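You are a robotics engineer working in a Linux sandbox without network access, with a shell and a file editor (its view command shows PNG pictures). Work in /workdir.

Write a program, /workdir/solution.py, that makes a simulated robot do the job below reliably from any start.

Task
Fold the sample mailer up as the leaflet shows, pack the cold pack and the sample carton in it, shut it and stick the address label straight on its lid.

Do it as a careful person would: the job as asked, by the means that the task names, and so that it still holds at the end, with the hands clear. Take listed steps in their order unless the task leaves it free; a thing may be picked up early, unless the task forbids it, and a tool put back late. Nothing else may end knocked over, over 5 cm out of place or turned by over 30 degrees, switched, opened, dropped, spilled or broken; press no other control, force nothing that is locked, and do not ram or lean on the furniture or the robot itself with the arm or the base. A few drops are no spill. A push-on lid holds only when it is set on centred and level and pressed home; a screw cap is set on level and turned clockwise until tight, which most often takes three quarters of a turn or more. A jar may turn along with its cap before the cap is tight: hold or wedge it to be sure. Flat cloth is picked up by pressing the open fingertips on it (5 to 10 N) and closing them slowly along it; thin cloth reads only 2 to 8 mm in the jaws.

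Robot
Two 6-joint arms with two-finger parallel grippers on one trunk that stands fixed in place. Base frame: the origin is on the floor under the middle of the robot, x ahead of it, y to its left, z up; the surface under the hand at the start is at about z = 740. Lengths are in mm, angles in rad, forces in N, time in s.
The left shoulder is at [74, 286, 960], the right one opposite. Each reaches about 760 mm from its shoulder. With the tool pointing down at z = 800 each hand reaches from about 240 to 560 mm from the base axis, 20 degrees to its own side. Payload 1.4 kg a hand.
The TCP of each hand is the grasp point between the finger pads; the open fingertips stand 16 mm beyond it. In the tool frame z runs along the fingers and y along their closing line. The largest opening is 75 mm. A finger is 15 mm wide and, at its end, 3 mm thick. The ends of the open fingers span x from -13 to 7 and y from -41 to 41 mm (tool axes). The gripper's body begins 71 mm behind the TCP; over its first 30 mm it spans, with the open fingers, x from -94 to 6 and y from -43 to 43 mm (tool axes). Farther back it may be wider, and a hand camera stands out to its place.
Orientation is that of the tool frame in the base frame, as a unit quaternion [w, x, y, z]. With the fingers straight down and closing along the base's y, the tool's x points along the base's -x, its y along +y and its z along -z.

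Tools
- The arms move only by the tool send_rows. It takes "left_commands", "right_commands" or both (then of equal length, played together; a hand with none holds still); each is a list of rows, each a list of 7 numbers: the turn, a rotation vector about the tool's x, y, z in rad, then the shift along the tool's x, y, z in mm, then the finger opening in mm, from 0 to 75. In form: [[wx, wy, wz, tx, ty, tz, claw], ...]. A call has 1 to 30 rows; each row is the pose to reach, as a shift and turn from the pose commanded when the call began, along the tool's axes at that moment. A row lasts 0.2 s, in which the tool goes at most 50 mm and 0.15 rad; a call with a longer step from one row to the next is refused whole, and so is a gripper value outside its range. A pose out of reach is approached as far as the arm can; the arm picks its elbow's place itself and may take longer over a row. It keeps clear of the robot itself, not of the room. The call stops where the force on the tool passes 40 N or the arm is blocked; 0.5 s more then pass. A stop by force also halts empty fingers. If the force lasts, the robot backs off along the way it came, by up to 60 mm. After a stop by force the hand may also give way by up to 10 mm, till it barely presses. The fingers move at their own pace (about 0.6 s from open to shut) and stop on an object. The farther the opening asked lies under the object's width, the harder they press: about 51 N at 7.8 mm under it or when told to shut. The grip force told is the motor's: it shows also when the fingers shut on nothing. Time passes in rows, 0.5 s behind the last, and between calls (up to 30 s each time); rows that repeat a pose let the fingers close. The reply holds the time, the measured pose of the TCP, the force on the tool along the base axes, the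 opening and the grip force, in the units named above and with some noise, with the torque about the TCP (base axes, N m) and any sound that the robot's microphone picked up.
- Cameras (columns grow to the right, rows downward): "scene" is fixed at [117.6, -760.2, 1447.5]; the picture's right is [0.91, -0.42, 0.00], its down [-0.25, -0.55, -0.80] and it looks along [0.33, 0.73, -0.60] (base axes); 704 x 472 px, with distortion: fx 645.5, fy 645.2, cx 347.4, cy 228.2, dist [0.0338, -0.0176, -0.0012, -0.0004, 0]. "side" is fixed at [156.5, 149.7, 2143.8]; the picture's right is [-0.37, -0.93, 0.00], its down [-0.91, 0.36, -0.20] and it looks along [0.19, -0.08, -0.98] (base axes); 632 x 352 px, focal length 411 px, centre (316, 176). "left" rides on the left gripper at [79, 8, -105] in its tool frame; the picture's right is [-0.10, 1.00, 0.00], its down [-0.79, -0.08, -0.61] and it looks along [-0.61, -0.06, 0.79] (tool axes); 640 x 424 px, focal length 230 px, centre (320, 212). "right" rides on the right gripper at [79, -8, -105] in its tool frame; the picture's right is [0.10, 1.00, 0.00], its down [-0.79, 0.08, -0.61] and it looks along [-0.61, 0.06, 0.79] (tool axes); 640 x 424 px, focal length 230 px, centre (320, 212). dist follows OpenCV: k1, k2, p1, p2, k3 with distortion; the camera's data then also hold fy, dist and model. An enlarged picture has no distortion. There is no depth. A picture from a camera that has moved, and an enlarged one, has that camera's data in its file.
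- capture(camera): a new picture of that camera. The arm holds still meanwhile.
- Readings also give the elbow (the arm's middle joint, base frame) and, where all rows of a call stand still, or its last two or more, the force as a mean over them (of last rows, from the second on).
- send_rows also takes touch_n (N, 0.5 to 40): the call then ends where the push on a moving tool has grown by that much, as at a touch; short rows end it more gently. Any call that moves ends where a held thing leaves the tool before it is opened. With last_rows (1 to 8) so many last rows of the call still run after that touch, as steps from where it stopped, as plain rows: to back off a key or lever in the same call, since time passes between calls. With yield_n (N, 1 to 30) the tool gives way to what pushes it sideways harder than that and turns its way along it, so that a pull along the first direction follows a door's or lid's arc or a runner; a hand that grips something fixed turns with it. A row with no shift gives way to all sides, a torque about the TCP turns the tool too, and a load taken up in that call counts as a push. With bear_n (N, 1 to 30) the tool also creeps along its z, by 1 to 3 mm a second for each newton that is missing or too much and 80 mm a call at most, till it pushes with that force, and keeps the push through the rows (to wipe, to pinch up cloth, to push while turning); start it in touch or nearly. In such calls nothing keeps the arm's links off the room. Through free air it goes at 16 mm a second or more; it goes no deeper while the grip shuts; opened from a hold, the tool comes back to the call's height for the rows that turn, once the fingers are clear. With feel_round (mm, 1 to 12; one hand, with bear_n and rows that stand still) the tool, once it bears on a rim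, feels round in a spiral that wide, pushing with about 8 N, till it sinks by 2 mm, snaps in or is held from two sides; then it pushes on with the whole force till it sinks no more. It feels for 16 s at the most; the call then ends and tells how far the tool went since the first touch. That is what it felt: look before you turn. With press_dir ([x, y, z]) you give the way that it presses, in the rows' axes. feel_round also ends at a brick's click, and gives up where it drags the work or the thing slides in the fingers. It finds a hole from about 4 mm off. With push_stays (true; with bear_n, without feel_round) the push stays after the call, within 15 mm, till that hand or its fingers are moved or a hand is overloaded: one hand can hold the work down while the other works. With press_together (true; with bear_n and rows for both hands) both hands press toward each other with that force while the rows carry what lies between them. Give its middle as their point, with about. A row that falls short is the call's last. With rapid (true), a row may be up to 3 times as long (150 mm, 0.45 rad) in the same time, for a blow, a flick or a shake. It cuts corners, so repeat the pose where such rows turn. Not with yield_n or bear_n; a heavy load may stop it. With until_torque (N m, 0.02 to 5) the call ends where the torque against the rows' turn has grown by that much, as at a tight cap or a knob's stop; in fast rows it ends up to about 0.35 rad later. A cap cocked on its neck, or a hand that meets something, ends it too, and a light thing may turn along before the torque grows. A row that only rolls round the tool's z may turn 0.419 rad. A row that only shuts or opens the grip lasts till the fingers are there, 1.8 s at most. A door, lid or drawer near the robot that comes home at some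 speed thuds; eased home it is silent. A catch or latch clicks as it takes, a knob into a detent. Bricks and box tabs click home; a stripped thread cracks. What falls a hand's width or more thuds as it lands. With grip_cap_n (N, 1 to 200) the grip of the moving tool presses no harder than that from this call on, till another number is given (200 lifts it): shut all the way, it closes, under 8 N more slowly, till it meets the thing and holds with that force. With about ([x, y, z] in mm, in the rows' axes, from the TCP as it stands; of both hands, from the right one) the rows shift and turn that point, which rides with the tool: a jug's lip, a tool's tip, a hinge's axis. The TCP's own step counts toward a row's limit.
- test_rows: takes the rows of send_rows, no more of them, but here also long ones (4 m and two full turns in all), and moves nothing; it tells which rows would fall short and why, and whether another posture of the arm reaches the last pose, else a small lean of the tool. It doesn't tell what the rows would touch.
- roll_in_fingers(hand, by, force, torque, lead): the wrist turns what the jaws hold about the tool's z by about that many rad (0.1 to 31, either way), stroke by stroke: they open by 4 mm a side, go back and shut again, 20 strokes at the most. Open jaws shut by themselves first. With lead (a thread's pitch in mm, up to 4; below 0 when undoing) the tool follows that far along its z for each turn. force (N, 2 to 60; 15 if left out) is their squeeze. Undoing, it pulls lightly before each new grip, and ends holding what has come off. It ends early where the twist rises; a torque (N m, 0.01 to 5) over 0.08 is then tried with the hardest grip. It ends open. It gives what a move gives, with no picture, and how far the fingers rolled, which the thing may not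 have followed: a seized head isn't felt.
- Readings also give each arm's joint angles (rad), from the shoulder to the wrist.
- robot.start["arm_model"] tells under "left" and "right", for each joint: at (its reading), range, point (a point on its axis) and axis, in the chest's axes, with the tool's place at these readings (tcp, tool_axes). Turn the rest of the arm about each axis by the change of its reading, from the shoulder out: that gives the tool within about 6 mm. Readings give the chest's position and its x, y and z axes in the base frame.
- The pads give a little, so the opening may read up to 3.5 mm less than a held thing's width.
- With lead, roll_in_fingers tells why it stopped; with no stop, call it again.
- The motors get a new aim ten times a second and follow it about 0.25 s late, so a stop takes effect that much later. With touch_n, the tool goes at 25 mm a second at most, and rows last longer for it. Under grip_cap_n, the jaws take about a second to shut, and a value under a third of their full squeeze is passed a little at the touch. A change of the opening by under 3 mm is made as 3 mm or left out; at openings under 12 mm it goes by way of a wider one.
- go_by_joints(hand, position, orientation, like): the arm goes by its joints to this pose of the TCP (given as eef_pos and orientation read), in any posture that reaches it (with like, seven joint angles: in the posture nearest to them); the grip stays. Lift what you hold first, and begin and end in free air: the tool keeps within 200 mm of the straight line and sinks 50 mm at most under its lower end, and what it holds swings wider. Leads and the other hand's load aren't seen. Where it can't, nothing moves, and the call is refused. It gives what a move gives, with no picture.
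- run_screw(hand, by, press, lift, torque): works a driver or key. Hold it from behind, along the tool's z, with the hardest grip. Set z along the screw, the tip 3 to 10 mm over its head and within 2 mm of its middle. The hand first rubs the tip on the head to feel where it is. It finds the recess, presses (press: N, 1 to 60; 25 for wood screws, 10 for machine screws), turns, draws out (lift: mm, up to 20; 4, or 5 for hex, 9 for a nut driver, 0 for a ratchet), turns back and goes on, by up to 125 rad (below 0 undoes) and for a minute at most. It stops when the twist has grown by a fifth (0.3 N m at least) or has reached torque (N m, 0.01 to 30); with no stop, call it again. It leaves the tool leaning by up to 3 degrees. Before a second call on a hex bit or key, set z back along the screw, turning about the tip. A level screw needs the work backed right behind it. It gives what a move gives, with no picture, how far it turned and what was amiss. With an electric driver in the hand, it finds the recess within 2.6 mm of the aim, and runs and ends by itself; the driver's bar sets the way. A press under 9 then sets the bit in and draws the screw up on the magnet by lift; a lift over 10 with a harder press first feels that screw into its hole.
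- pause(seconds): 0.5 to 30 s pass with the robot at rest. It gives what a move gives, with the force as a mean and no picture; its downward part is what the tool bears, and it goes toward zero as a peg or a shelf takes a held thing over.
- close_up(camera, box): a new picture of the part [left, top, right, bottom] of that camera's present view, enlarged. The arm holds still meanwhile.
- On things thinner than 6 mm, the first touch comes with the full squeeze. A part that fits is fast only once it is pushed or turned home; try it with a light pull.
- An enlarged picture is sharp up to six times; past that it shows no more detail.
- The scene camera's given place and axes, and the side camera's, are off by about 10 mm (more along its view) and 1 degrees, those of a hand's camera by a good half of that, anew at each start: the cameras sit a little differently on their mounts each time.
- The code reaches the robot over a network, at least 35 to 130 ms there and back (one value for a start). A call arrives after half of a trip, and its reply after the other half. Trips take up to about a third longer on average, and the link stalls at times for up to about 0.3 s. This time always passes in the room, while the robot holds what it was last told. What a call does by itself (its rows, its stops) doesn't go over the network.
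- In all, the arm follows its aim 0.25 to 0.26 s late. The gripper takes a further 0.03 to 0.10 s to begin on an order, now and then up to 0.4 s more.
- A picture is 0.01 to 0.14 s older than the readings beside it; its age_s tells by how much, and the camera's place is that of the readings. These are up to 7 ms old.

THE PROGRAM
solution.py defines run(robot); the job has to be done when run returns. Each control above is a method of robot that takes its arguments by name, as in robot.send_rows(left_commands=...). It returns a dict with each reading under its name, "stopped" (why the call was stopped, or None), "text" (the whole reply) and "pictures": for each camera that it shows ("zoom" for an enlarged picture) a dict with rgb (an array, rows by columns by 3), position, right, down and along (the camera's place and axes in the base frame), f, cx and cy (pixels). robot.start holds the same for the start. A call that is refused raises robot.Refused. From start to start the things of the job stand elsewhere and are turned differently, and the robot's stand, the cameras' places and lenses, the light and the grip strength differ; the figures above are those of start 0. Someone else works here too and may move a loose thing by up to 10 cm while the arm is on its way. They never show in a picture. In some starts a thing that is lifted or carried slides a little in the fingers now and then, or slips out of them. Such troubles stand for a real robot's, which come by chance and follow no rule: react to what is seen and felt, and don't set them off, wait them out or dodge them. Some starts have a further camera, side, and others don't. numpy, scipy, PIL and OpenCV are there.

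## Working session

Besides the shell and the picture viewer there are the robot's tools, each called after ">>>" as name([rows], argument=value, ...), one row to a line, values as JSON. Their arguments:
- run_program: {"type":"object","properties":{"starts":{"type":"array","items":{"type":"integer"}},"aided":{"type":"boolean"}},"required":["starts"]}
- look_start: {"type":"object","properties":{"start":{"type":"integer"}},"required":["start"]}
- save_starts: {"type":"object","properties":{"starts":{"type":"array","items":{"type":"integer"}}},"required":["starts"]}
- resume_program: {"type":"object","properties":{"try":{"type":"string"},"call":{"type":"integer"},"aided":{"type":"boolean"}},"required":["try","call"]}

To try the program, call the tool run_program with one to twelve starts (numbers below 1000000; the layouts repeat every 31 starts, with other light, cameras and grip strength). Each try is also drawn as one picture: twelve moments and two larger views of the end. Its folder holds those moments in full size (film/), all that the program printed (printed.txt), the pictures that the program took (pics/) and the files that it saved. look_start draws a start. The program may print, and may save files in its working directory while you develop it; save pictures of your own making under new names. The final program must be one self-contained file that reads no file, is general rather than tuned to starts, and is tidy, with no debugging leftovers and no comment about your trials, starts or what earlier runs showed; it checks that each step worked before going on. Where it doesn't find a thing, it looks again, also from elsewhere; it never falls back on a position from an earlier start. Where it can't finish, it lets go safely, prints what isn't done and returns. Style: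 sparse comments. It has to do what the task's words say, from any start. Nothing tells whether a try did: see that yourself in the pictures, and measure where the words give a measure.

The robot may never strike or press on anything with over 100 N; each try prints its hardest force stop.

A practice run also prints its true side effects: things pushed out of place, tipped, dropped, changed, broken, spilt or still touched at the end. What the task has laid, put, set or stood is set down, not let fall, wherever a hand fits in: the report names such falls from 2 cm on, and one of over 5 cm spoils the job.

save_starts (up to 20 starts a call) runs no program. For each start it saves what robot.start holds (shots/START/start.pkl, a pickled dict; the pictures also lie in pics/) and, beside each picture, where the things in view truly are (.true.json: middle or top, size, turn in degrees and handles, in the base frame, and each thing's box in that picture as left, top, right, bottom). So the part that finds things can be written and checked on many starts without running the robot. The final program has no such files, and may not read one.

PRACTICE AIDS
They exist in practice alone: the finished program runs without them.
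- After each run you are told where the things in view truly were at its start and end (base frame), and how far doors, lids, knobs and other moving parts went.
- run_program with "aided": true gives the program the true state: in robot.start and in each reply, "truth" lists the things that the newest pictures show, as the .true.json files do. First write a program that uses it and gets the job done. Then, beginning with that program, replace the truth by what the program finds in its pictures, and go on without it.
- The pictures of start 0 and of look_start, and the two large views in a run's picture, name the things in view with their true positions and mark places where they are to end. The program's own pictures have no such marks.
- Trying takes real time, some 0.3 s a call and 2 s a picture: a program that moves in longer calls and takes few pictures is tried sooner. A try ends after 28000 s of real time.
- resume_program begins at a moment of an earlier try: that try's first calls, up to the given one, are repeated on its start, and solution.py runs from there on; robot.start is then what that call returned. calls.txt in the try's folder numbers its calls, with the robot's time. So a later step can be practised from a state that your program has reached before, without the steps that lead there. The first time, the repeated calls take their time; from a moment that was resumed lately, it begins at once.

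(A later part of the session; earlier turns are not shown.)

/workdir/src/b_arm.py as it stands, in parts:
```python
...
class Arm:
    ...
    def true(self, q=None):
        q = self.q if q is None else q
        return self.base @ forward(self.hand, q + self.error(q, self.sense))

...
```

```bash
cd /workdir; ls; ls runs | tail -20; wc -l src/*.py dev/*.py; cat src/a_geom.py
```

```text
dev
pics
runs
shots
solution.py
src
start0
tmp
003_start0
004_start16
005_start16
006_start16
007_start16
008_start16
009_start16
010_start16
011_start16
012_start16
013_start16
  175 src/a_geom.py
  168 src/b_arm.py
  156 src/c_vis.py
   94 src/d_cal.py
   35 dev/bot0.py
    8 dev/build.py
   30 dev/calfit.py
   40 dev/calfit2.py
   37 dev/e1.py
   21 dev/e2.py
   26 dev/e3.py
   19 dev/e4.py
   30 dev/e5.py
   20 dev/e6.py
   18 dev/e7.py
   19 dev/fr.py
   52 dev/harness.py
   40 dev/kin.py
   16 dev/kin0.py
  124 dev/lib0.py
   13 dev/mont.py
   36 dev/outline.py
   15 dev/rect.py
   10 dev/t_find.py
   49 dev/vis0.py
 1251 total
"""Folds the sample mailer, packs it, shuts it and sticks the address label on its lid."""
import cv2
import numpy as np
from scipy.optimize import least_squares
from scipy.spatial.transform import Rotation

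HANDS = ("left", "right")
SIDE = {"left": 1, "right": -1}
TABLE = 740.0
CARD = 2.7


class Trouble(Exception):
    """A step that could not be done."""


# ---------------------------------------------------------------- geometry

def vec(*v):
    return np.array(v, float)


def unit(v):
    return np.asarray(v, float) / np.linalg.norm(v)


def rot(v):
    return cv2.Rodrigues(np.asarray(v, float))[0]


def rotvec(R):
    return Rotation.from_matrix(R).as_rotvec()


def rx(deg):
    return rot([np.radians(deg), 0, 0])


def ry(deg):
    return rot([0, np.radians(deg), 0])


def rz(deg):
    return rot([0, 0, np.radians(deg)])


def pose(R=np.eye(3), p=(0, 0, 0)):
    T = np.eye(4)
    T[:3, :3], T[:3, 3] = R, p
    return T


def shift(*p):
    return pose(p=p)


def twist(v):
    return pose(rot(v[:3]), v[3:6])


def inv(T):
    return pose(T[:3, :3].T, -T[:3, :3].T @ T[:3, 3])


def tf(T, X):
    return np.asarray(X, float) @ T[:3, :3].T + T[:3, 3]


def flat(x, y, yaw, z=TABLE):
    return pose(rz(yaw), (x, y, z))


def yaw_of(T):
    return np.degrees(np.arctan2(T[1, 0], T[0, 0]))


def wrap(deg, period=360):
    return (deg + period / 2) % period - period / 2


def between(A, B, s):
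    return pose(A[:3, :3] @ rot(s * rotvec(A[:3, :3].T @ B[:3, :3])), A[:3, 3] + s * (B[:3, 3] - A[:3, 3]))


def apart(A, B):
    return np.linalg.norm(B[:3, 3] - A[:3, 3]), np.linalg.norm(rotvec(A[:3, :3].T @ B[:3, :3]))


def line(A, B, step, turn=0.11):
    d, a = apart(A, B)
    n = max(1, int(np.ceil(max(d / step, a / turn))))
    return [between(A, B, (i + 1) / n) for i in range(n)]


# ---------------------------------------------------------------- arm kinematics
# Poses are those of the tip frame: tool axes, origin between the ends of the fingers.

LOW = vec(-2.583, -1.536, 0.035, -1.536, 0.035, -2.059)
HIGH = vec(3.019, 2.059, 3.054, 1.536, 3.107, 2.059)
Q0 = vec(0, 0, np.pi / 2, np.pi / 2, np.pi / 2, 0)
JOINTS = np.array([[0, 0, 0], [20, 0, 0], [20, 0, 264], [265, 0, 324], [265, 0, 250], [265, 0, 214.7]], float)
MASSES = ((1, 1.47, (20, 0, 132)), (2, 0.98, (140, 0, 318)), (3, 0.47, (295, 0, 272)),
          (4, 0.40, (265, 0, 245)), (5, 0.65, (265, 0, 170)))
DOWN = np.diag([-1.0, 1.0, -1.0])
TIP = shift(0, 0, 16)
STIFFNESS = vec(80, 80, 80, 10, 10, 10)


def shoulder(hand):
    return vec(60, 300 * SIDE[hand], 960)


def links(hand, q):
    """The links' displacements from the reference posture, and the joints' points and axes."""
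    s = SIDE[hand]
    axes = np.array([[0, 0, -s], [0, 1, 0], [0, 1, 0], [0, 1, 0], [s, 0, 0], [0, 0, s]], float)
    T, frames, points, dirs = pose(p=shoulder(hand)), [], [], []
    for P, axis, angle in zip(JOINTS, axes, q - Q0):
        points.append(tf(T, P))
        dirs.append(T[:3, :3] @ axis)
        R = rot(axis * angle)
        T = T @ pose(R, P - R @ P)
        frames.append(T)
    return frames, np.array(points), np.array(dirs)


def forward(hand, q):
    return links(hand, q)[0][-1] @ pose(DOWN, (221, 0, 67.7))


def inverse(hand, T):
    s, R = SIDE[hand], T[:3, :3]
    W = T[:3, 3] - 44 * R[:, 0] - 182.3 * R[:, 2] - shoulder(hand)
    azimuth = np.arctan2(W[1], W[0])
    L = rot([0, 0, -azimuth]) @ R @ DOWN
    pitch, lean, roll = np.arctan2(L[0, 2], L[2, 2]), -np.arcsin(np.clip(L[1, 2], -1, 1)), np.arctan2(L[1, 0], L[1, 1])
    r, z = np.hypot(W[0], W[1]) - 20 + 74 * np.sin(pitch), W[2] + 74 * np.cos(pitch)
    upper, lower = 264, np.hypot(245, 60)
    cosine = (r * r + z * z - upper ** 2 - lower ** 2) / (2 * upper * lower)
    if abs(cosine) > 1:
        return None
    bend = np.arccos(cosine)
    q2 = np.arctan2(r, z) - np.arctan2(lower * np.sin(bend), upper + lower * np.cos(bend))
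    q3 = bend - np.arctan2(245, 60)
    return vec(-s * azimuth, q2, q3, pitch - q2 - q3, s * lean, s * roll) + Q0


def margin(hand, T):
    """How far, in rad, the joints stay from their ends (and the elbow from straight) at this pose."""
    q = inverse(hand, T)
    return -1.0 if q is None else min((q - LOW).min(), (HIGH - q).min(), q[2] - 0.45)


def gravity(hand, q):
    frames, points, dirs = links(hand, q)
    torque = np.zeros(6)
    for k, mass, centre in MASSES:
        arm = tf(frames[k], centre) - points[:k + 1]
        torque[:k + 1] += 9.81e-3 * mass * (arm[:, 0] * dirs[:k + 1, 1] - arm[:, 1] * dirs[:k + 1, 0])
    return torque


def jacobian(hand, q):
    """Metres of tip travel per rad, one row a joint."""
    frames, points, dirs = links(hand, q)
    return np.cross(dirs, tf(frames[-1], (221, 0, 67.7)) - points) / 1000


def camera_mount(hand):
    s = SIDE[hand]
    z = unit([-0.6103, -0.0593 * s, 0.79])
    x = vec(-0.0973 * s, 0.9953, 0)
    x = unit(x - z * (x @ z))
    return pose(np.stack([x, np.cross(z, x), z], 1) @ rx(0.08), (79.1, 7.6 * s, -121.1))
```

```bash
cd /workdir; cat src/b_arm.py; cat dev/harness.py dev/build.py
```

```text
# ---------------------------------------------------------------- motion

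FLEX = np.radians([0, 0.05, 0.1, 0.38, 0.6, 0])
LASH = np.radians([0.175, 0.11, 0.03, 0.095, 0.125, 0.12])


class Arm:
    """One arm: its calibration, and commands that lead the joints by their friction."""

    def __init__(self, hand):
        self.hand = hand
        self.offsets = np.zeros(6)
        self.base = np.eye(4)
        self.mount = camera_mount(hand)
        self.friction = np.ones(6)
        self.bias = vec(0, -4, 2, 0, 0, 0) / 1000
        self.sense = np.zeros(6)
        self.claw = 75.0
        self.q = self.aim = self.command = self.goal = None
        self.force = np.zeros(3)
        self.gap = 75.0

    def band(self, q):
        return self.friction * vec(7, 3 + 2.2 * abs(gravity(self.hand, q)[1]), 13, 15, 14.5, 15.5) / 1000

    def error(self, q, sense):
        return self.offsets + FLEX * gravity(self.hand, q) - LASH * sense

    def true(self, q=None):
        q = self.q if q is None else q
        return self.base @ forward(self.hand, q + self.error(q, self.sense))

    def solve(self, T):
        q = inverse(self.hand, inv(self.base) @ T)
        if q is None:
            raise Trouble(f"the {self.hand} hand does not reach {T[:3, 3].round()}")
        return q - self.error(q, 0)

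    def lead(self, T, force):
        """The joint command that brings the tip to T and makes it push with the force."""
        q = self.solve(T)
        step = q + LASH * self.sense - self.aim
        self.sense = np.where(step * self.sense < -0.0015, -self.sense, np.where(self.sense == 0, np.sign(step), self.sense))
        q = q + LASH * self.sense
        self.aim = np.where((q - self.aim) * self.sense > 0, q, self.aim)
        self.goal, self.force = T, force
        push = jacobian(self.hand, q) @ force / STIFFNESS
        return np.clip(q + self.band(q) * self.sense + self.bias + push, LOW + 0.005, HIGH - 0.005)

    def learn(self, travel):
        """Refines the friction of the joints that have just run freely."""
        lag = self.command - self.q
        wrong = lag - self.band(self.q) * self.sense - self.bias
        ran = (travel * self.sense > 0.02) & (abs(wrong) < 0.02)
        self.friction += np.where(ran, 0.15 * wrong * self.sense * self.friction / self.band(self.q), 0)
        self.bias += np.where(ran, 0.15 * wrong, 0)


class Rig:
    """Both arms and the cameras."""

    def __init__(self, robot):
        self.robot = robot
        self.arms = {hand: Arm(hand) for hand in HANDS}
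        self.take(robot.start)
        for hand, arm in self.arms.items():
            arm.aim = arm.command = arm.q
            arm.goal = arm.true()

    def take(self, reply):
        self.reply = reply
        for hand, arm in self.arms.items():
            arm.q = np.delete(reply[hand + "_joint angles"], 2)
            arm.gap = reply[hand + "_finger_gap"]

    def tip(self, hand):
        return self.arms[hand].true()

    def jump(self, hand, T):
        """Goes by the joints; this also tells the commanded pose anew."""
        arm = self.arms[hand]
        q = arm.solve(T)
        tcp = forward(hand, q) @ inv(TIP)
        self.take(self.robot.go_by_joints(
            hand=hand, position=tcp[:3, 3].tolist(), like=np.insert(q, 2, 0).tolist(),
            orientation=np.roll(Rotation.from_matrix(tcp[:3, :3]).as_quat(), 1).tolist()))
        arm.command, arm.aim, arm.goal, arm.force = q, arm.q, T, np.zeros(3)
        arm.sense = np.sign(q - arm.q)

    def send(self, commands, **options):
        """Plays joint commands, each with an opening, as rows of both hands together."""
        count = max(len(c) for c in commands.values())
        last = {hand: (self.arms[hand].command, self.arms[hand].claw) for hand in commands}
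        steps = []
        for i in range(count):
            now = {hand: c[min(i, len(c) - 1)] for hand, c in commands.items()}
            spans = [apart(forward(h, last[h][0]) @ inv(TIP), forward(h, now[h][0]) @ inv(TIP)) for h in now]
            n = int(max(max(d / 46, a / 0.138) for d, a in spans)) + 1
            for k in range(1, n + 1):
                steps.append({h: (last[h][0] + (now[h][0] - last[h][0]) * k / n, now[h][1]) for h in now})
            last = now
        for i in range(0, len(steps), 30):
            chunk, rows = steps[i:i + 30], {}
            for hand in commands:
                origin = TIP @ inv(forward(hand, self.arms[hand].command))
                moves = [(origin @ forward(hand, s[hand][0]) @ inv(TIP), s[hand][1]) for s in chunk]
                rows[hand + "_commands"] = [[*rotvec(D[:3, :3]).tolist(), *D[:3, 3].tolist(), float(c)] for D, c in moves]
            self.take(self.robot.send_rows(**rows, **options))
            for hand in commands:
                self.arms[hand].command, self.arms[hand].claw = chunk[-1][hand]
            if self.reply["stopped"]:
                print("stopped:", self.reply["stopped"])
                for hand in commands:
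                    arm = self.arms[hand]
                    arm.command, arm.aim, arm.goal = arm.q, arm.q, arm.true()
                return False
        return True

    def follow(self, free=False, **paths):
        """Moves each named hand through its legs, given as made by to()."""
        options = paths.pop("options", {})
        commands, travel = {}, {}
        for hand, legs in paths.items():
            arm, rows, claw = self.arms[hand], [], self.arms[hand].claw
            arm.aim = arm.q if free else arm.aim
            for T, step, force, opening, hold in legs:
                T = arm.goal if T is None else T
                claw = claw if opening is None else opening
                begin, poses = arm.force, line(arm.goal, T, step, min(0.11, 0.02 + 0.006 * step))
                poses = poses if len(poses) > 1 or np.linalg.norm(force - begin) < 4 else poses * 2
                for i, P in enumerate(poses):
                    rows.append((arm.lead(P, begin + (force - begin) * (i + 1) / len(poses)), claw))
                rows += rows[-1:] * hold
            commands[hand] = rows
            travel[hand] = rows[-1][0] - rows[max(0, len(rows) - 4)][0]
        done = self.send(commands, **options)
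        if done and free:
            for hand in paths:
                self.arms[hand].learn(travel[hand])
        return done

    def settle(self, *hands, within=1.0, tries=3):
        """Takes out what is left of the error in free air."""
        for _ in range(tries):
            commands = {}
            for hand in hands:
                arm = self.arms[hand]
                if np.linalg.norm(arm.true()[:3, 3] - arm.goal[:3, 3]) < within:
                    continue
                left = arm.solve(arm.goal) + LASH * arm.sense - arm.q
                turn = (left * arm.sense < 0) & (abs(left) > 0.002)
                arm.sense = np.where(turn, -arm.sense, arm.sense)
                arm.aim = arm.solve(arm.goal) + LASH * arm.sense
                turned = arm.aim + 0.9 * arm.band(arm.q) * arm.sense + arm.bias
                commands[hand] = [(np.where(turn, turned, arm.command + np.clip(left, -0.02, 0.02)), arm.claw)] * 2
            if not commands or not self.send(commands):
                break

    def look(self, camera, box=None):
        reply = self.robot.close_up(camera=camera, box=box) if box else self.robot.capture(camera=camera)
        return View(reply["pictures"]["zoom" if box else camera], camera, self.arms.get(camera))


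def to(T=None, step=30, force=(0, 0, 0), claw=None, hold=0):
    """A straight leg of a path: its end, mm a row, the push at its end, the opening, rows of rest."""
    return T, step, vec(*force), claw, hold


# ---- development harness
import pickle,base64,zlib,time,sys
np.set_printoptions(precision=1,suppress=True,linewidth=200)
class Counted:
    def __init__(s,robot,n=0): s._r=robot;s.n=n;s.start=robot.start;s.Refused=robot.Refused;s.truth={};s.log=[];s.last=None
    def __getattr__(s,k):
        def f(**a):
            s.n+=1;r=getattr(s._r,k)(**a)
            if r.get('pictures'):
                s.last={t['name'].replace('sample mailer ',''):t for t in r.get('truth') or []};s.truth.update(s.last)
            x=[l for l in r['text'].split('\n') if not l.startswith(('left_','right_','chest','t:','left joints','right joints','stopped')) and 'f, cx and cy' not in l and l]
            if x and k in('send_rows','pause','go_by_joints'): print('  [%d]'%s.n,x)
            return r
        return f
class Pk(pickle.Pickler):
    def persistent_id(s,o):
        if isinstance(o,Counted): return 'robot'
        if isinstance(o,type) and o.__name__ in globals() and globals()[o.__name__] is o: return 'cls:'+o.__name__
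def checkpoint(name,robot,state):
    with open(f'ck_{name}.pkl','wb') as f: Pk(f).dump((robot.n,state))
    print('CK',name,robot.n,'%.0fs'%(time.time()-T0))
def restore(robot):
    import io
    R=Counted(robot)
    class U(pickle.Unpickler):
        def persistent_load(s,p): return R if p=='robot' else globals()[p[4:]]
    R.n,state=U(io.BytesIO(zlib.decompress(base64.b64decode(STATE)))).load()
    return R,state
T0=time.time()
SHORT={'front wall':'FW','back wall':'BW','left front ear':'LFE','right front ear':'RFE','left back ear':'LBE','right back ear':'RBE','left outer wall':'LO','left wall top':'LT','left inner wall':'LI','right outer wall':'RO','right wall top':'RT','right inner wall':'RI','lid':'LID','left lid wing':'LW','right lid wing':'RW','tuck flap':'TK'}
def tell(robot,tag=''):
    t=robot.last or {};m=t.get('sample mailer')
    print(tag,(m['centre'],m['yaw'],m['tilt']) if m else '',' '.join(f"{v}={t[k]['now']:.0f}" for k,v in SHORT.items() if k in t))
VIEWS=[]
def keep(view,tag):
    cv2.imwrite(f'v{len(VIEWS):02d}_{tag}.jpg',view.rgb[:,:,::-1],[1,95]);VIEWS.append(tag)
def peek(rig,X,tag,size=170,cam='scene'):
    v=rig.fixed[cam];u=v.project(X);r=size*v.focal[0]/np.linalg.norm(v.pose[:3,3]-X);h,w=v.rgb.shape[:2]
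    z=rig.look(cam,[int(max(0,u[0]-r*w/h)),int(max(0,u[1]-r)),int(min(w,u[0]+r*w/h)),int(min(h,u[1]+r))]);keep(z,tag);tell(rig.robot,tag);return z
def where(rig,M,h,tag=''):
    a=rig.arms[h];print(' ',tag,h,'goal',tf(inv(M),a.goal[:3,3]),'is',tf(inv(M),a.true()[:3,3]),'F',M[:3,:3].T@rig.reply[h+'_wrist_force'],'gap',a.gap)
def tipcam(rig,h,tag,r=40):
    c=View.pixels(type('V',(),dict(focal=vec(230.1,230.1),centre=vec(320,212),dist=None))(),tf(inv(rig.arms[h].mount),(0,0,0)))
    z=rig.look(h,[int(c[0]-1.5*r),int(c[1]-r),int(c[0]+1.5*r),int(c[1]+r)]);keep(z,tag);tell(rig.robot,tag);return z
UP=vec(0,0,1)
def facing(d,tilt,x):
    d=unit(d);z=d*np.sin(np.radians(tilt))-UP*np.cos(np.radians(tilt));x=unit(x-z*(z@x));return np.stack([x,np.cross(z,x),z],1)
def at(R,P,c=(0,0,0)): return pose(R,P-R@vec(*c))
def ang(rig,*names):
    rig.look('side');t=rig.robot.last;inv_={v:k for k,v in SHORT.items()}
    return ' '.join(f"{n}={t[inv_[n]]['now']:.0f}" if inv_[n] in t else n+'=?' for n in names)
import sys,glob,base64,zlib
# build.py experiment.py [checkpoint.pkl]
s=''.join(open(f).read() for f in sorted(glob.glob('/workdir/src/?_*.py')))
if len(sys.argv)>1:
    s+=open('/workdir/dev/harness.py').read()
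    s+='STATE=%r\n'%(base64.b64encode(zlib.compress(open(sys.argv[2],'rb').read())).decode() if len(sys.argv)>2 else None)
    s+=open(sys.argv[1]).read()
compile(s,'solution.py','exec');open('/workdir/solution.py','w').write(s)
```

```bash
cd /workdir; cat src/c_vis.py src/d_cal.py; cat dev/e5.py dev/e7.py
```

```text
# ---------------------------------------------------------------- pictures

class View:
    """A picture with its camera; a hand's camera stands where the arm's calibration puts it."""

    def __init__(self, picture, name, arm=None):
        self.name, self.rgb = name, picture["rgb"]
        self.focal = vec(picture["f"], picture.get("fy", picture["f"]))
        self.centre = vec(picture["cx"], picture["cy"]) - 0.5
        self.dist = picture.get("dist")
        U, _, V = np.linalg.svd(np.stack([picture[k] for k in ("right", "down", "along")], 1))
        self.pose = pose(U @ V, picture["position"])
        if arm:
            self.q = inverse(name, self.pose @ inv(camera_mount(name)))
            self.sense, self.gap = arm.sense.copy(), arm.gap
            self.tip = arm.true(self.q)
            self.pose = self.tip @ arm.mount

    def pixels(self, X):
        """Pixels of points given in the camera's frame."""
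        p = X[..., :2] / np.maximum(X[..., 2:], 1e-3)
        if self.dist is not None:
            k1, k2, p1, p2, k3 = self.dist
            x, y = p[..., 0], p[..., 1]
            r = np.minimum(x * x + y * y, 1.5)
            g = 1 + r * (k1 + r * (k2 + r * k3))
            p = np.stack([x * g + 2 * p1 * x * y + p2 * (r + 2 * x * x), y * g + p1 * (r + 2 * y * y) + 2 * p2 * x * y], -1)
        return p * self.focal + self.centre

    def project(self, X):
        return self.pixels(tf(inv(self.pose), X))

    def inside(self, uv, border=0):
        h, w = self.rgb.shape[:2]
        return (uv[..., 0] > border) & (uv[..., 0] < w - 1 - border) & (uv[..., 1] > border) & (uv[..., 1] < h - 1 - border)

    def card(self):
        r, g, b = np.moveaxis(cv2.GaussianBlur(self.rgb.astype(np.float32), (0, 0), 0.8), -1, 0)
        return ((r - b > 0.3 * r) & (r > 30) & (g > b) & (r > g)).astype(np.float32)


def sample(image, uv):
    m = np.clip(uv, -1e4, 1e4).reshape(len(uv), -1, 2).astype(np.float32)
    return cv2.remap(image, m[..., 0], m[..., 1], cv2.INTER_LINEAR).reshape(uv.shape[:-1] + image.shape[2:])


def rectangle(x0, x1, y0, y1):
    return np.array([(x0, y0), (x0, y1), (x1, y1), (x1, y0)], float)


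# The mailer's frame: origin under the middle of its floor, x to the right, y toward the lid.
HALF = [(0, -110.4), (4.2, -111.2), (7.8, -113.5), (10.2, -117.1), (11, -121.3), (86.3, -121.3), (86.3, -119.4),
        (115.1, -117.4), (140.4, -103.5), (140.4, -65.8), (138, -62), (141, -60.3), (152.8, -60.3), (152.8, -56),
        (220.1, -52.8), (220.1, -43), (222, -41), (222, -20), (220.1, -18.5), (220.1, 18.5), (222, 20), (222, 41),
        (220.1, 43), (220.1, 52.8), (152.8, 56), (152.8, 60.3), (141, 60.3), (138, 62), (140.4, 65.8),
        (140.4, 103.5), (115.1, 117.4), (86.3, 119.4), (86.3, 121.8), (82, 123.5), (86, 125.3), (94, 128.7),
        (104, 135.7), (114.2, 146.2), (123.8, 159.3), (131.8, 172.4), (131.8, 210.2), (78.4, 229.6), (78.3, 235.6),
        (73, 236.3), (73.1, 269), (71.5, 278.3), (66.8, 285.5), (59.3, 290.8), (51, 292.6)]
OUTLINE = np.array(HALF + [(-x, y) for x, y in HALF[:0:-1]])
SLOTS = [rectangle(x, x + 4.8, y, y + 24.7) for x in (79.7, -84.5) for y in (18.5, -43.2)]


def edge_points(polygons, step=4.0, shortest=6.0):
    """Points along the polygons' sides, each with its side's direction."""
    points, directions = [], []
    for polygon in polygons:
        for a, b in zip(polygon, np.roll(polygon, -1, 0)):
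            length = np.linalg.norm(b - a)
            if length >= shortest:
                n = max(1, int((length - 3) / step))
                for s in (np.arange(n) + 0.5) / n:
                    points.append(a + (b - a) * (1.5 + s * (length - 3)) / length)
                    directions.append((b - a) / length)
    return np.array(points), np.array(directions)


def table_grid(x0, x1, y0, y1, cell, z):
    x, y = np.meshgrid(np.arange(x0, x1, cell), np.arange(y0, y1, cell))
    return np.stack([x, y, np.full(x.shape, z)], -1)


def search_blank(views, near=None):
    """The flat blank's rough pose from the card's colour, and the share of it that was seen."""
    cell, half = 5.0, 64
    grid = table_grid(-150, 1100, -650, 750, cell, TABLE + CARD)
    seen = np.max([sample(v.card(), v.project(grid)) for v in views], 0)
    best = (-1, None)
    for yaw in range(0, 360, 3) if near is None else yaw_of(near) + np.arange(-12, 13, 2):
        shape = np.zeros((2 * half + 1,) * 2, np.float32)
        cv2.fillPoly(shape, [np.round(OUTLINE @ rz(yaw)[:2, :2].T / cell + half).astype(np.int32)], 1)
        rim = cv2.dilate(shape, np.ones((9, 9), np.uint8)) - shape
        scores = cv2.matchTemplate(seen, (shape - rim) / shape.sum(), cv2.TM_CCORR)
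        if near is not None:
            scores -= np.linalg.norm(grid[half:-half, half:-half, :2] - near[:2, 3], axis=-1) > 70
        _, score, _, (i, j) = cv2.minMaxLoc(scores)
        if score > best[0]:
            best = (score, flat(*grid[j + half, i + half, :2], yaw))
    return best[1], best[0]


def fit_blank(view, M, reaches=(30, 20, 12, 8, 5, 3, 3)):
    """Fits the flat blank's edges: its pose in the camera's frame, the fit's weight matrix, the edges matched."""
    P, D = edge_points([OUTLINE] + SLOTS)
    P, N, D = np.c_[P, np.full(len(P), CARD)], np.c_[D[:, 1], -D[:, 0], 0 * D[:, 0]], np.c_[D, 0 * D[:, 0]]
    rgb = view.rgb.astype(np.float32)
    red, tint = cv2.GaussianBlur(rgb[..., 0], (0, 0), 0.7), cv2.GaussianBlur(rgb[..., 0] - rgb[..., 2], (0, 0), 1)
    CM, rows = inv(view.pose) @ M, np.arange(len(P))
    for reach in reaches:
        u = view.pixels(tf(CM, P))
        n = (view.pixels(tf(CM, P + D)) - u) @ [[0, -1], [1, 0]]
        n *= (np.sign(np.sum(n * (view.pixels(tf(CM, P + N)) - u), 1)) / (np.linalg.norm(n, axis=1) + 1e-9))[:, None]
        s = np.arange(-reach - 3, reach + 3.01, 0.5)
        a, c = (sample(image, u[:, None] + n[:, None] * s[:, None]) for image in (red, tint))
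        drop = (a[:, 4:-8] - a[:, 8:-4]) * (c[:, :-12] > 0.22 * a[:, :-12])
        s = s[6:-6]
        k = np.argmax(drop * (1 - 0.3 * abs(s) / reach), 1)
        ok = view.inside(u, 4) & (drop[rows, k] > np.maximum(10, 0.2 * a[rows, k])) & (k > 0) & (k < len(s) - 1)
        if ok.sum() < 30:
            return CM, None, 0
        k = np.clip(k, 1, len(s) - 2)
        before, peak, after = drop[rows, k - 1], drop[rows, k], drop[rows, k + 1]
        found = u + n * (s[k] + 0.25 * np.clip((before - after) / np.minimum(before - 2 * peak + after, -1e-3), -2, 2))[:, None]
        for _ in range(5):
            def misses(v):
                return np.sum((view.pixels(tf(CM @ twist(v), P[ok])) - found[ok]) * n[ok], 1)
            r = misses(np.zeros(6))
            J = np.stack([(misses(e * 1e-4) - r) / 1e-4 for e in np.eye(6)], 1)
            w = 1 / (1 + (6 * r / reach) ** 2) ** 2
            A = J.T @ (J * w[:, None])
            CM = CM @ twist(-np.linalg.solve(A + np.diag([100] * 3 + [1e-3] * 3) * reach, J.T @ (w * r)))
    return CM, A, int(np.sum(abs(r) < 0.8))


def finger_ends(gap):
    return np.array([(5.5, s * (gap / 2 + 1.6), -0.8) for s in (-1, 1)])


def find_finger_ends(view, mount):
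    """The pixels of the two open fingers' ends where they stand out against card, else None."""
    found, card = [], view.card()
    for u, v in np.round(view.pixels(tf(inv(mount), finger_ends(view.gap)))).astype(int):
        window = np.s_[v - 24:v + 24, u - 22:u + 22]
        red = cv2.resize(view.rgb[window][..., 0], None, fx=6, fy=6, interpolation=cv2.INTER_CUBIC)
        bright = np.median(red[np.kron(card[window], np.ones((6, 6))) > 0]) if card[window].mean() > 0.55 else 0
        _, labels, stats, _ = cv2.connectedComponentsWithStats((red < (bright + np.percentile(red, 3)) / 2).astype(np.uint8))
        reaching = [k for k in range(1, len(stats)) if stats[k, 1] + stats[k, 3] == len(red) and stats[k, 3] > 40]
        if len(reaching) != 1 or stats[reaching[0], 1] < 18:
            return None
        top = stats[reaching[0], 1]
        if not 6 < np.sum(labels[top + 9] == reaching[0]) < 32:
            return None
        column = np.nonzero(labels[top + 6] == reaching[0])[0].mean()
        found.append(((column + 0.5) / 6 - 0.5 + u - 22, top / 6 - 0.5 + v - 24))
    return np.array(found)


# ---------------------------------------------------------------- calibration

def aimed(point, yaw=0.0, pitch=0.0, lean=0.0):
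    """A tip pose: fingers down, leant outward by pitch and leftward by lean, then turned by yaw."""
    return pose(rz(yaw) @ ry(-pitch) @ rx(lean) @ DOWN, point)


def park(hand):
    return aimed((230, 470 * SIDE[hand], 940), 35 * SIDE[hand])


class Survey:
    """Calibrates both arms and their cameras on the flat blank, wherever it has lain."""

    def __init__(self, rig):
        self.rig, self.places, self.sights = rig, [], []
        self.unknowns = {hand: np.zeros(18) for hand in HANDS}

    def moved(self, M):
        self.places.append(vec(M[0, 3], M[1, 3], yaw_of(M)))

    def blank(self):
        return flat(*self.places[-1])

    def add(self, view):
        fits = [fit_blank(view, search_blank([view], self.blank())[0])]
        fits.append(fit_blank(view, self.blank(), (12, 8, 5, 3, 3)))
        CM, A, matched = max(fits, key=lambda fit: fit[2])
        if matched < 110:
            return False
        spread = 0.3 * np.linalg.inv(A) + np.diag([0.0012 ** 2] * 3 + [0.4 ** 2] * 3)
        ends = find_finger_ends(view, self.rig.arms[view.name].mount) if view.gap > 15 else None
        view.rgb = None
        self.sights.append((view, len(self.places) - 1, CM, np.linalg.cholesky(np.linalg.inv(spread)).T, ends))
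        return True

    def apply(self, x):
        for k, hand in enumerate(HANDS):
            arm, u = self.rig.arms[hand], x[18 * k:18 * k + 18]
            self.unknowns[hand] = u
            arm.offsets, arm.mount = u[:6], camera_mount(hand) @ twist(u[6:12])
            arm.base = shift(*shoulder(hand)) @ twist(u[12:]) @ shift(*-shoulder(hand))
        self.places = list(x[36:].reshape(-1, 3))

    def solve(self):
        scale = np.tile([0.012, 0.012, 0.012, 0.025, 0.025, 0.025] + [0.008] * 3 + [4] * 3 + [0.005] * 3 + [4] * 3, 2)
        bent = [FLEX * gravity(v.name, v.q) - LASH * v.sense for v, *_ in self.sights]

        def misses(x):
            self.apply(x)
            out = [x[:36] / scale]
            for (view, place, CM, weight, ends), give in zip(self.sights, bent):
                arm = self.rig.arms[view.name]
                camera = arm.base @ forward(view.name, view.q + arm.offsets + give) @ arm.mount
                E = inv(camera @ CM) @ flat(*self.places[place])
                out.append(weight @ np.r_[cv2.Rodrigues(E[:3, :3])[0].ravel(), E[:3, 3]])
                if ends is not None:
                    out.append((view.pixels(tf(inv(arm.mount), finger_ends(view.gap))) - ends).ravel() / 0.6)
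            return np.concatenate(out)

        x = np.concatenate([self.unknowns[hand] for hand in HANDS] + self.places)
        fit = least_squares(misses, x, loss="soft_l1", f_scale=2, x_scale=np.r_[scale, np.ones(len(x) - 36)], max_nfev=15)
        self.apply(fit.x)
        for arm in self.rig.arms.values():
            arm.goal = arm.true(arm.aim)
        return np.sqrt(np.mean(fit.fun[36:] ** 2))

    def tour(self, hand, count):
        """Takes pictures of the blank from postures that differ as much as they can."""
        rig, rng = self.rig, np.random.default_rng(len(self.sights))
        centre = tf(self.blank(), (0, 50, 0))
        poses = []
        for _ in range(1500):
            point = centre + vec(rng.uniform(-170, 70), rng.uniform(-150, 150), rng.uniform(70, 130))
            T = aimed(point, rng.uniform(-90, 90) - 35 * SIDE[hand], rng.uniform(-15, 50), rng.uniform(-35, 35))
            C = T @ camera_mount(hand)
            gaze = unit(C[:3, 2] - 0.25 * C[:3, 1])
            hit = C[:3, 3] + gaze * (TABLE - C[2, 3]) / gaze[2]
            corners = tf(T, [(-94, -60, -87), (-94, 60, -87), (95, 0, -125), (0, 0, 0)])
            if (gaze[2] < -0.65 and np.linalg.norm(hit - centre) < 90 and corners[:3, 2].min() > 850
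                    and 190 < corners[:, 0].min() and corners[:, 0].max() < 580 and margin(hand, T) > 0.2
                    and corners[:, 1].min() > -170):
                poses.append(T)
        seen = [view.q for view, *_ in self.sights if view.name == hand] or [rig.arms[hand].q]
        for _ in range(count):
            poses.sort(key=lambda T: -min(np.linalg.norm(inverse(hand, T) - q) for q in seen))
            T = next((T for T in poses if min(margin(hand, P) for P in line(rig.arms[hand].goal, T, 40)) > 0.05), None)
            if T is None:
                break
            rig.follow(free=True, **{hand: [to(T, 40, claw=60, hold=2)]})
            seen.append(rig.arms[hand].q)
            self.add(rig.look(hand))

UP=vec(0,0,1)
def facing(d,tilt,x):
    d=unit(d);z=d*np.sin(np.radians(tilt))-UP*np.cos(np.radians(tilt));x=unit(x-z*(z@x));return np.stack([x,np.cross(z,x),z],1)
def at(R,P,c=(0,0,0)): return pose(R,P-R@vec(*c))
def run(robot):
    robot=Counted(robot);rig=Rig(robot);sv=Survey(rig)
    rig.fixed={k:View(p,k) for k,p in robot.start['pictures'].items() if k not in HANDS}
    sv.moved(search_blank([View(p,k) for k,p in robot.start['pictures'].items()])[0])
    for h in HANDS: rig.jump(h,park(h))
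    for h in HANDS:
        sv.tour(h,6);t=time.time();print(sv.solve(),time.time()-t,sv.places,[s[4] is not None for s in sv.sights])
        rig.follow(free=True,**{h:[to(park(h),45)]})
    checkpoint('cal',robot,(rig,sv))
    M=sv.blank()
    T=aimed(tf(M,(30,-10,2)),30,30,10)
    rig.follow(right=[to(shift(0,0,80)@T,45,claw=0),to(shift(0,0,15)@T,20),to(T,5),to(T,force=(0,0,-8),hold=1)]);where(rig,M,'right','hold')
    checkpoint('hold',robot,(rig,sv))
    def scoop(H,d,L,tilt,gap,angles,tag,push=3):
        H=tf(M,H);d=M[:3,:3]@d;R=facing(d,tilt,vec(-1,0,0));c=vec(0,(gap/2+1.5)*np.sign(-R[2,1]) if gap else 0,0)
        P=lambda r,a,up=0:at(R,H-d*r*np.cos(np.radians(a))+UP*(r*np.sin(np.radians(a))+up),c)
        F=lambda a:push*(d*np.cos(np.radians(a))-UP*np.sin(np.radians(a)))
        rig.follow(free=True,left=[to(P(L+12,0,90),45,claw=gap),to(P(L+12,0,15),20),to(P(L+12,0,-.5),5)]);where(rig,M,'left','down')
        rig.follow(left=[to(P(L-2,0,-.5),4),to(P(L-2,0,-.5),force=F(0),hold=1)]);where(rig,M,'left','in');peek(rig,H-d*L,tag+'in',70)
        rig.follow(left=[to(P(L-3,10),3,F(5)),to(P(L-3,20),3,F(10))]);where(rig,M,'left','up');peek(rig,H-d*L,tag+'up',70)
        rig.follow(left=[to(P(L-18,25),5)]+[to(P(L-18,a),6) for a in range(35,angles[0]+1,10)]);where(rig,M,'left','arc');peek(rig,H,tag+'arc',100)
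        rig.follow(left=[to(P(L-18,angles[0]-30),10),to(shift(0,0,60)@P(L-18,angles[0]-30),20)]);peek(rig,H,tag+'free',100)
    scoop((-85,-85,0),vec(1,0,0),55.4,15,0,[95],'LFE')
    scoop((-85,85,0),vec(1,0,0),55.4,40,30,[95],'LBE')
    scoop((-158,0,0),vec(1,0,0),62,30,0,[95],'LI')
    checkpoint('end',robot,(rig,sv))
def run(robot):
    robot,(rig,sv)=restore(robot);M=sv.blank()
    def test(H,d,L,tilt,name,walk,folds,push=7):
        H=tf(M,H);d=M[:3,:3]@d;R=facing(d,tilt,vec(-1,0,0))
        P=lambda r,a,up=0:at(R,H-d*r*np.cos(np.radians(a))+UP*(r*np.sin(np.radians(a))+up))
        F=lambda a:push*(d*np.cos(np.radians(a))-UP*np.sin(np.radians(a)))
        def w(t): print(' ',t,tf(inv(M),rig.tip('left')[:3,3]),M[:3,:3].T@rig.reply['left_wrist_force'],ang(rig,*name))
        rig.follow(free=True,left=[to(P(L+12,0,80),45,claw=0),to(P(L+12,0,15),20),to(P(L+12,0,-1.5),5)])
        rig.follow(left=[to(P(L-1,0,-1.5),4),to(P(L-1,0,-1.5),force=F(0),hold=1),to(P(L-1,10),2,F(10))]+[to(P(L-1,a),3,F(a)) for a in range(20,walk+1,10)]);w('walk')
        rig.follow(left=[to(P(L-1,walk)),to(P(L+15,walk),10),to(P(L+20,walk/2),15),to(P(L+20,5),15,hold=3)]);w('free')
        for f in folds:
            rig.follow(left=[to(P(L+10,0,1),15),to(P(L-12,0,2),8)]+[to(P(L-15,a),8) for a in np.linspace(15,f,int(f/15))]+[to(hold=1)]);w(f'fold {f}')
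            rig.follow(left=[to(P(L-15,a),15) for a in np.linspace(f,15,int(f/15))]+[to(P(L+15,5),15,hold=3)]);w('free')
        robot.pause(seconds=20);w('later')
        rig.follow(left=[to(P(L+20,0,80),20)])
    test((-85,-85,0),vec(1,0,0),55.4,15,['LFE'],60,[90,120,150])
    test((-158,0,0),vec(1,0,0),62,15,['LO','LT','LI'],60,[90])
    checkpoint('end',robot,(rig,sv))
```

```bash
cd /workdir; ls start0/pics shots/16 shots/16/pics; python3 -c "
import json
d=json.load(open('shots/16/pics/000_scene.true.json'))
for t in (d if isinstance(d,list) else d.get('things',d)): print(t)
"; ls tmp | head -50
```

```text
shots/16:
pics
start.pkl

shots/16/pics:
000_left.json
000_left.png
000_left.true.json
000_right.json
000_right.png
000_right.true.json
000_scene.json
000_scene.png
000_scene.true.json
000_side.json
000_side.png
000_side.true.json

start0/pics:
000_left.json
000_left.png
000_right.json
000_right.png
000_scene.json
000_scene.png
000_side.json
000_side.png
{'name': 'sample mailer', 'centre': [441.0, 112.0, 741.0], 'size': [176.0, 118.0, 3.0], 'yaw': -89.0, 'tilt': 0, 'foot_top_z': [740.0, 743.0], 'box': [266, 227, 368, 298]}
{'name': 'cold pack', 'centre': [543.0, 429.0, 749.0], 'size': [100.0, 54.0, 18.0], 'yaw': 109.0, 'tilt': 0, 'foot_top_z': [740.0, 758.0], 'box': [395, 353, 459, 400]}
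{'name': 'sample mailer inside', 'top': [445.0, 112.0, 743.0], 'size': [132.0, 91.0], 'yaw': -89.0}
{'name': 'sample carton', 'centre': [361.0, 412.0, 749.0], 'size': [96.0, 52.0, 19.0], 'yaw': 177.0, 'tilt': 0, 'foot_top_z': [740.0, 759.0], 'box': [442, 277, 492, 327]}
{'name': 'address label', 'centre': [485.0, -301.0, 816.0], 'size': [90.0, 44.0, 0.0], 'yaw': -54.0, 'tilt': 0, 'foot_top_z': [815.0, 816.0], 'box': [138, 163, 184, 175]}
{'name': 'sample mailer right front ear', 'centre': [355.0, -1.0, 741.0], 'handles': [[359.0, -22.0, 741.0]], 'moves': 'turns', 'axis': [-1.0, -0.02, 0.0], 'pivot': [352.0, 25.0, 741.0], 'now': -0.0, 'shut_open': [90.0, 0.0], 'box': [285, 207, 319, 227]}
{'name': 'sample mailer left front ear', 'centre': [349.0, 221.0, 741.0], 'handles': [[353.0, 242.0, 741.0]], 'moves': 'turns', 'axis': [1.0, 0.02, 0.0], 'pivot': [348.0, 195.0, 741.0], 'now': -0.0, 'shut_open': [90.0, 0.0], 'box': [368, 243, 401, 269]}
{'name': 'sample mailer left inner wall', 'centre': [437.0, 301.0, 741.0], 'handles': [[436.0, 324.0, 741.0]], 'moves': 'turns', 'axis': [1.0, 0.02, 0.0], 'pivot': [437.0, 270.0, 741.0], 'now': 0.0, 'shut_open': [90.0, 0.0], 'box': [366, 276, 423, 328]}
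{'name': 'sample mailer left wall top', 'centre': [437.0, 267.0, 741.0], 'moves': 'turns', 'axis': [1.0, 0.02, 0.0], 'pivot': [437.0, 263.0, 741.0], 'now': 0.0, 'shut_open': [90.0, 0.0], 'box': [363, 274, 397, 313]}
{'name': 'sample mailer left outer wall', 'centre': [438.0, 232.0, 741.0], 'moves': 'turns', 'axis': [1.0, 0.02, 0.0], 'pivot': [439.0, 200.0, 741.0], 'now': -0.0, 'shut_open': [90.0, 0.0], 'box': [335, 260, 395, 313]}
{'name': 'sample mailer front wall', 'centre': [351.0, 110.0, 741.0], 'moves': 'turns', 'axis': [-0.02, 1.0, 0.0], 'pivot': [382.0, 110.0, 741.0], 'now': 0.0, 'shut_open': [90.0, 0.0], 'box': [303, 212, 384, 260]}
{'name': 'sample mailer right wall top', 'centre': [445.0, -43.0, 741.0], 'moves': 'turns', 'axis': [-1.0, -0.02, 0.0], 'pivot': [445.0, -39.0, 741.0], 'now': 0.0, 'shut_open': [90.0, 0.0], 'box': [242, 215, 279, 246]}
{'name': 'sample mailer right outer wall', 'centre': [444.0, -8.0, 741.0], 'moves': 'turns', 'axis': [-1.0, -0.02, 0.0], 'pivot': [443.0, 24.0, 741.0], 'now': -0.0, 'shut_open': [90.0, 0.0], 'box': [242, 215, 301, 259]}
{'name': 'sample mailer right inner wall', 'centre': [446.0, -77.0, 741.0], 'handles': [[446.0, -100.0, 741.0]], 'moves': 'turns', 'axis': [-1.0, -0.02, 0.0], 'pivot': [445.0, -46.0, 741.0], 'now': 0.0, 'shut_open': [90.0, 0.0], 'box': [222, 206, 276, 245]}
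{'name': 'sample mailer left back ear', 'centre': [528.0, 225.0, 741.0], 'handles': [[523.0, 246.0, 741.0]], 'moves': 'turns', 'axis': [1.0, 0.02, 0.0], 'pivot': [530.0, 199.0, 741.0], 'now': 0.0, 'shut_open': [90.0, 0.0], 'box': [314, 298, 355, 326]}
{'name': 'sample mailer right back ear', 'centre': [533.0, 3.0, 741.0], 'handles': [[530.0, -18.0, 741.0]], 'moves': 'turns', 'axis': [-1.0, -0.02, 0.0], 'pivot': [534.0, 29.0, 741.0], 'now': 0.0, 'shut_open': [90.0, 0.0], 'box': [232, 250, 266, 278]}
a.png
b.png
sc0.png
sc1.png
```

View /workdir/start0/pics/000_scene.png

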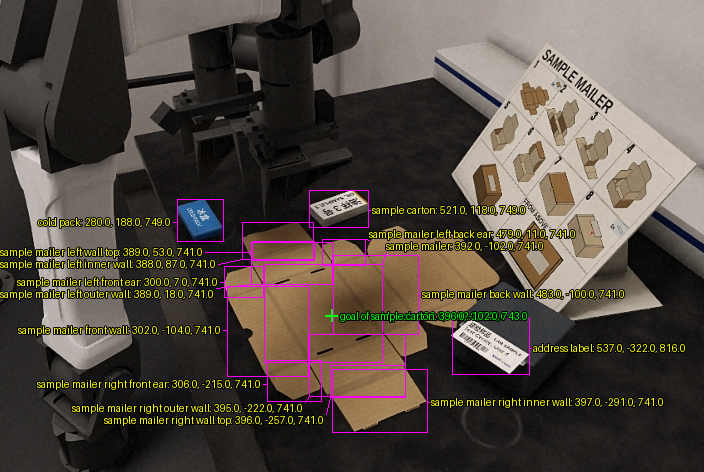

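```bash
cd /workdir; ls pics runs/013_start16 runs/013_start16/*/ runs/00[1-3]*| head -120
```

```text
pics:

runs/003_start0:
calls.txt
film
film.png
leaf_a.png
pics
printed.txt
solution.py

runs/013_start16:
calls.txt
ck_end.pkl
film
film.png
pics
printed.txt
solution.py

runs/013_start16/film/:
00_73s.png
01_79s.png
02_89s.png
03_98s.png
04_106s.png
05_116s.png
06_116s.png
07_141s.png
08_151s.png
09_161s.png
10_185s.png
11_186s.png

runs/013_start16/pics/:
046_side.json
046_side.png
048_side.json
048_side.png
051_side.json
051_side.png
053_side.json
053_side.png
056_side.json
056_side.png
058_side.json
058_side.png
061_side.json
061_side.png
063_side.json
063_side.png
066_side.json
066_side.png
072_side.json
072_side.png
074_side.json
074_side.png
077_side.json
077_side.png
079_side.json
079_side.png
082_side.json
082_side.png
```

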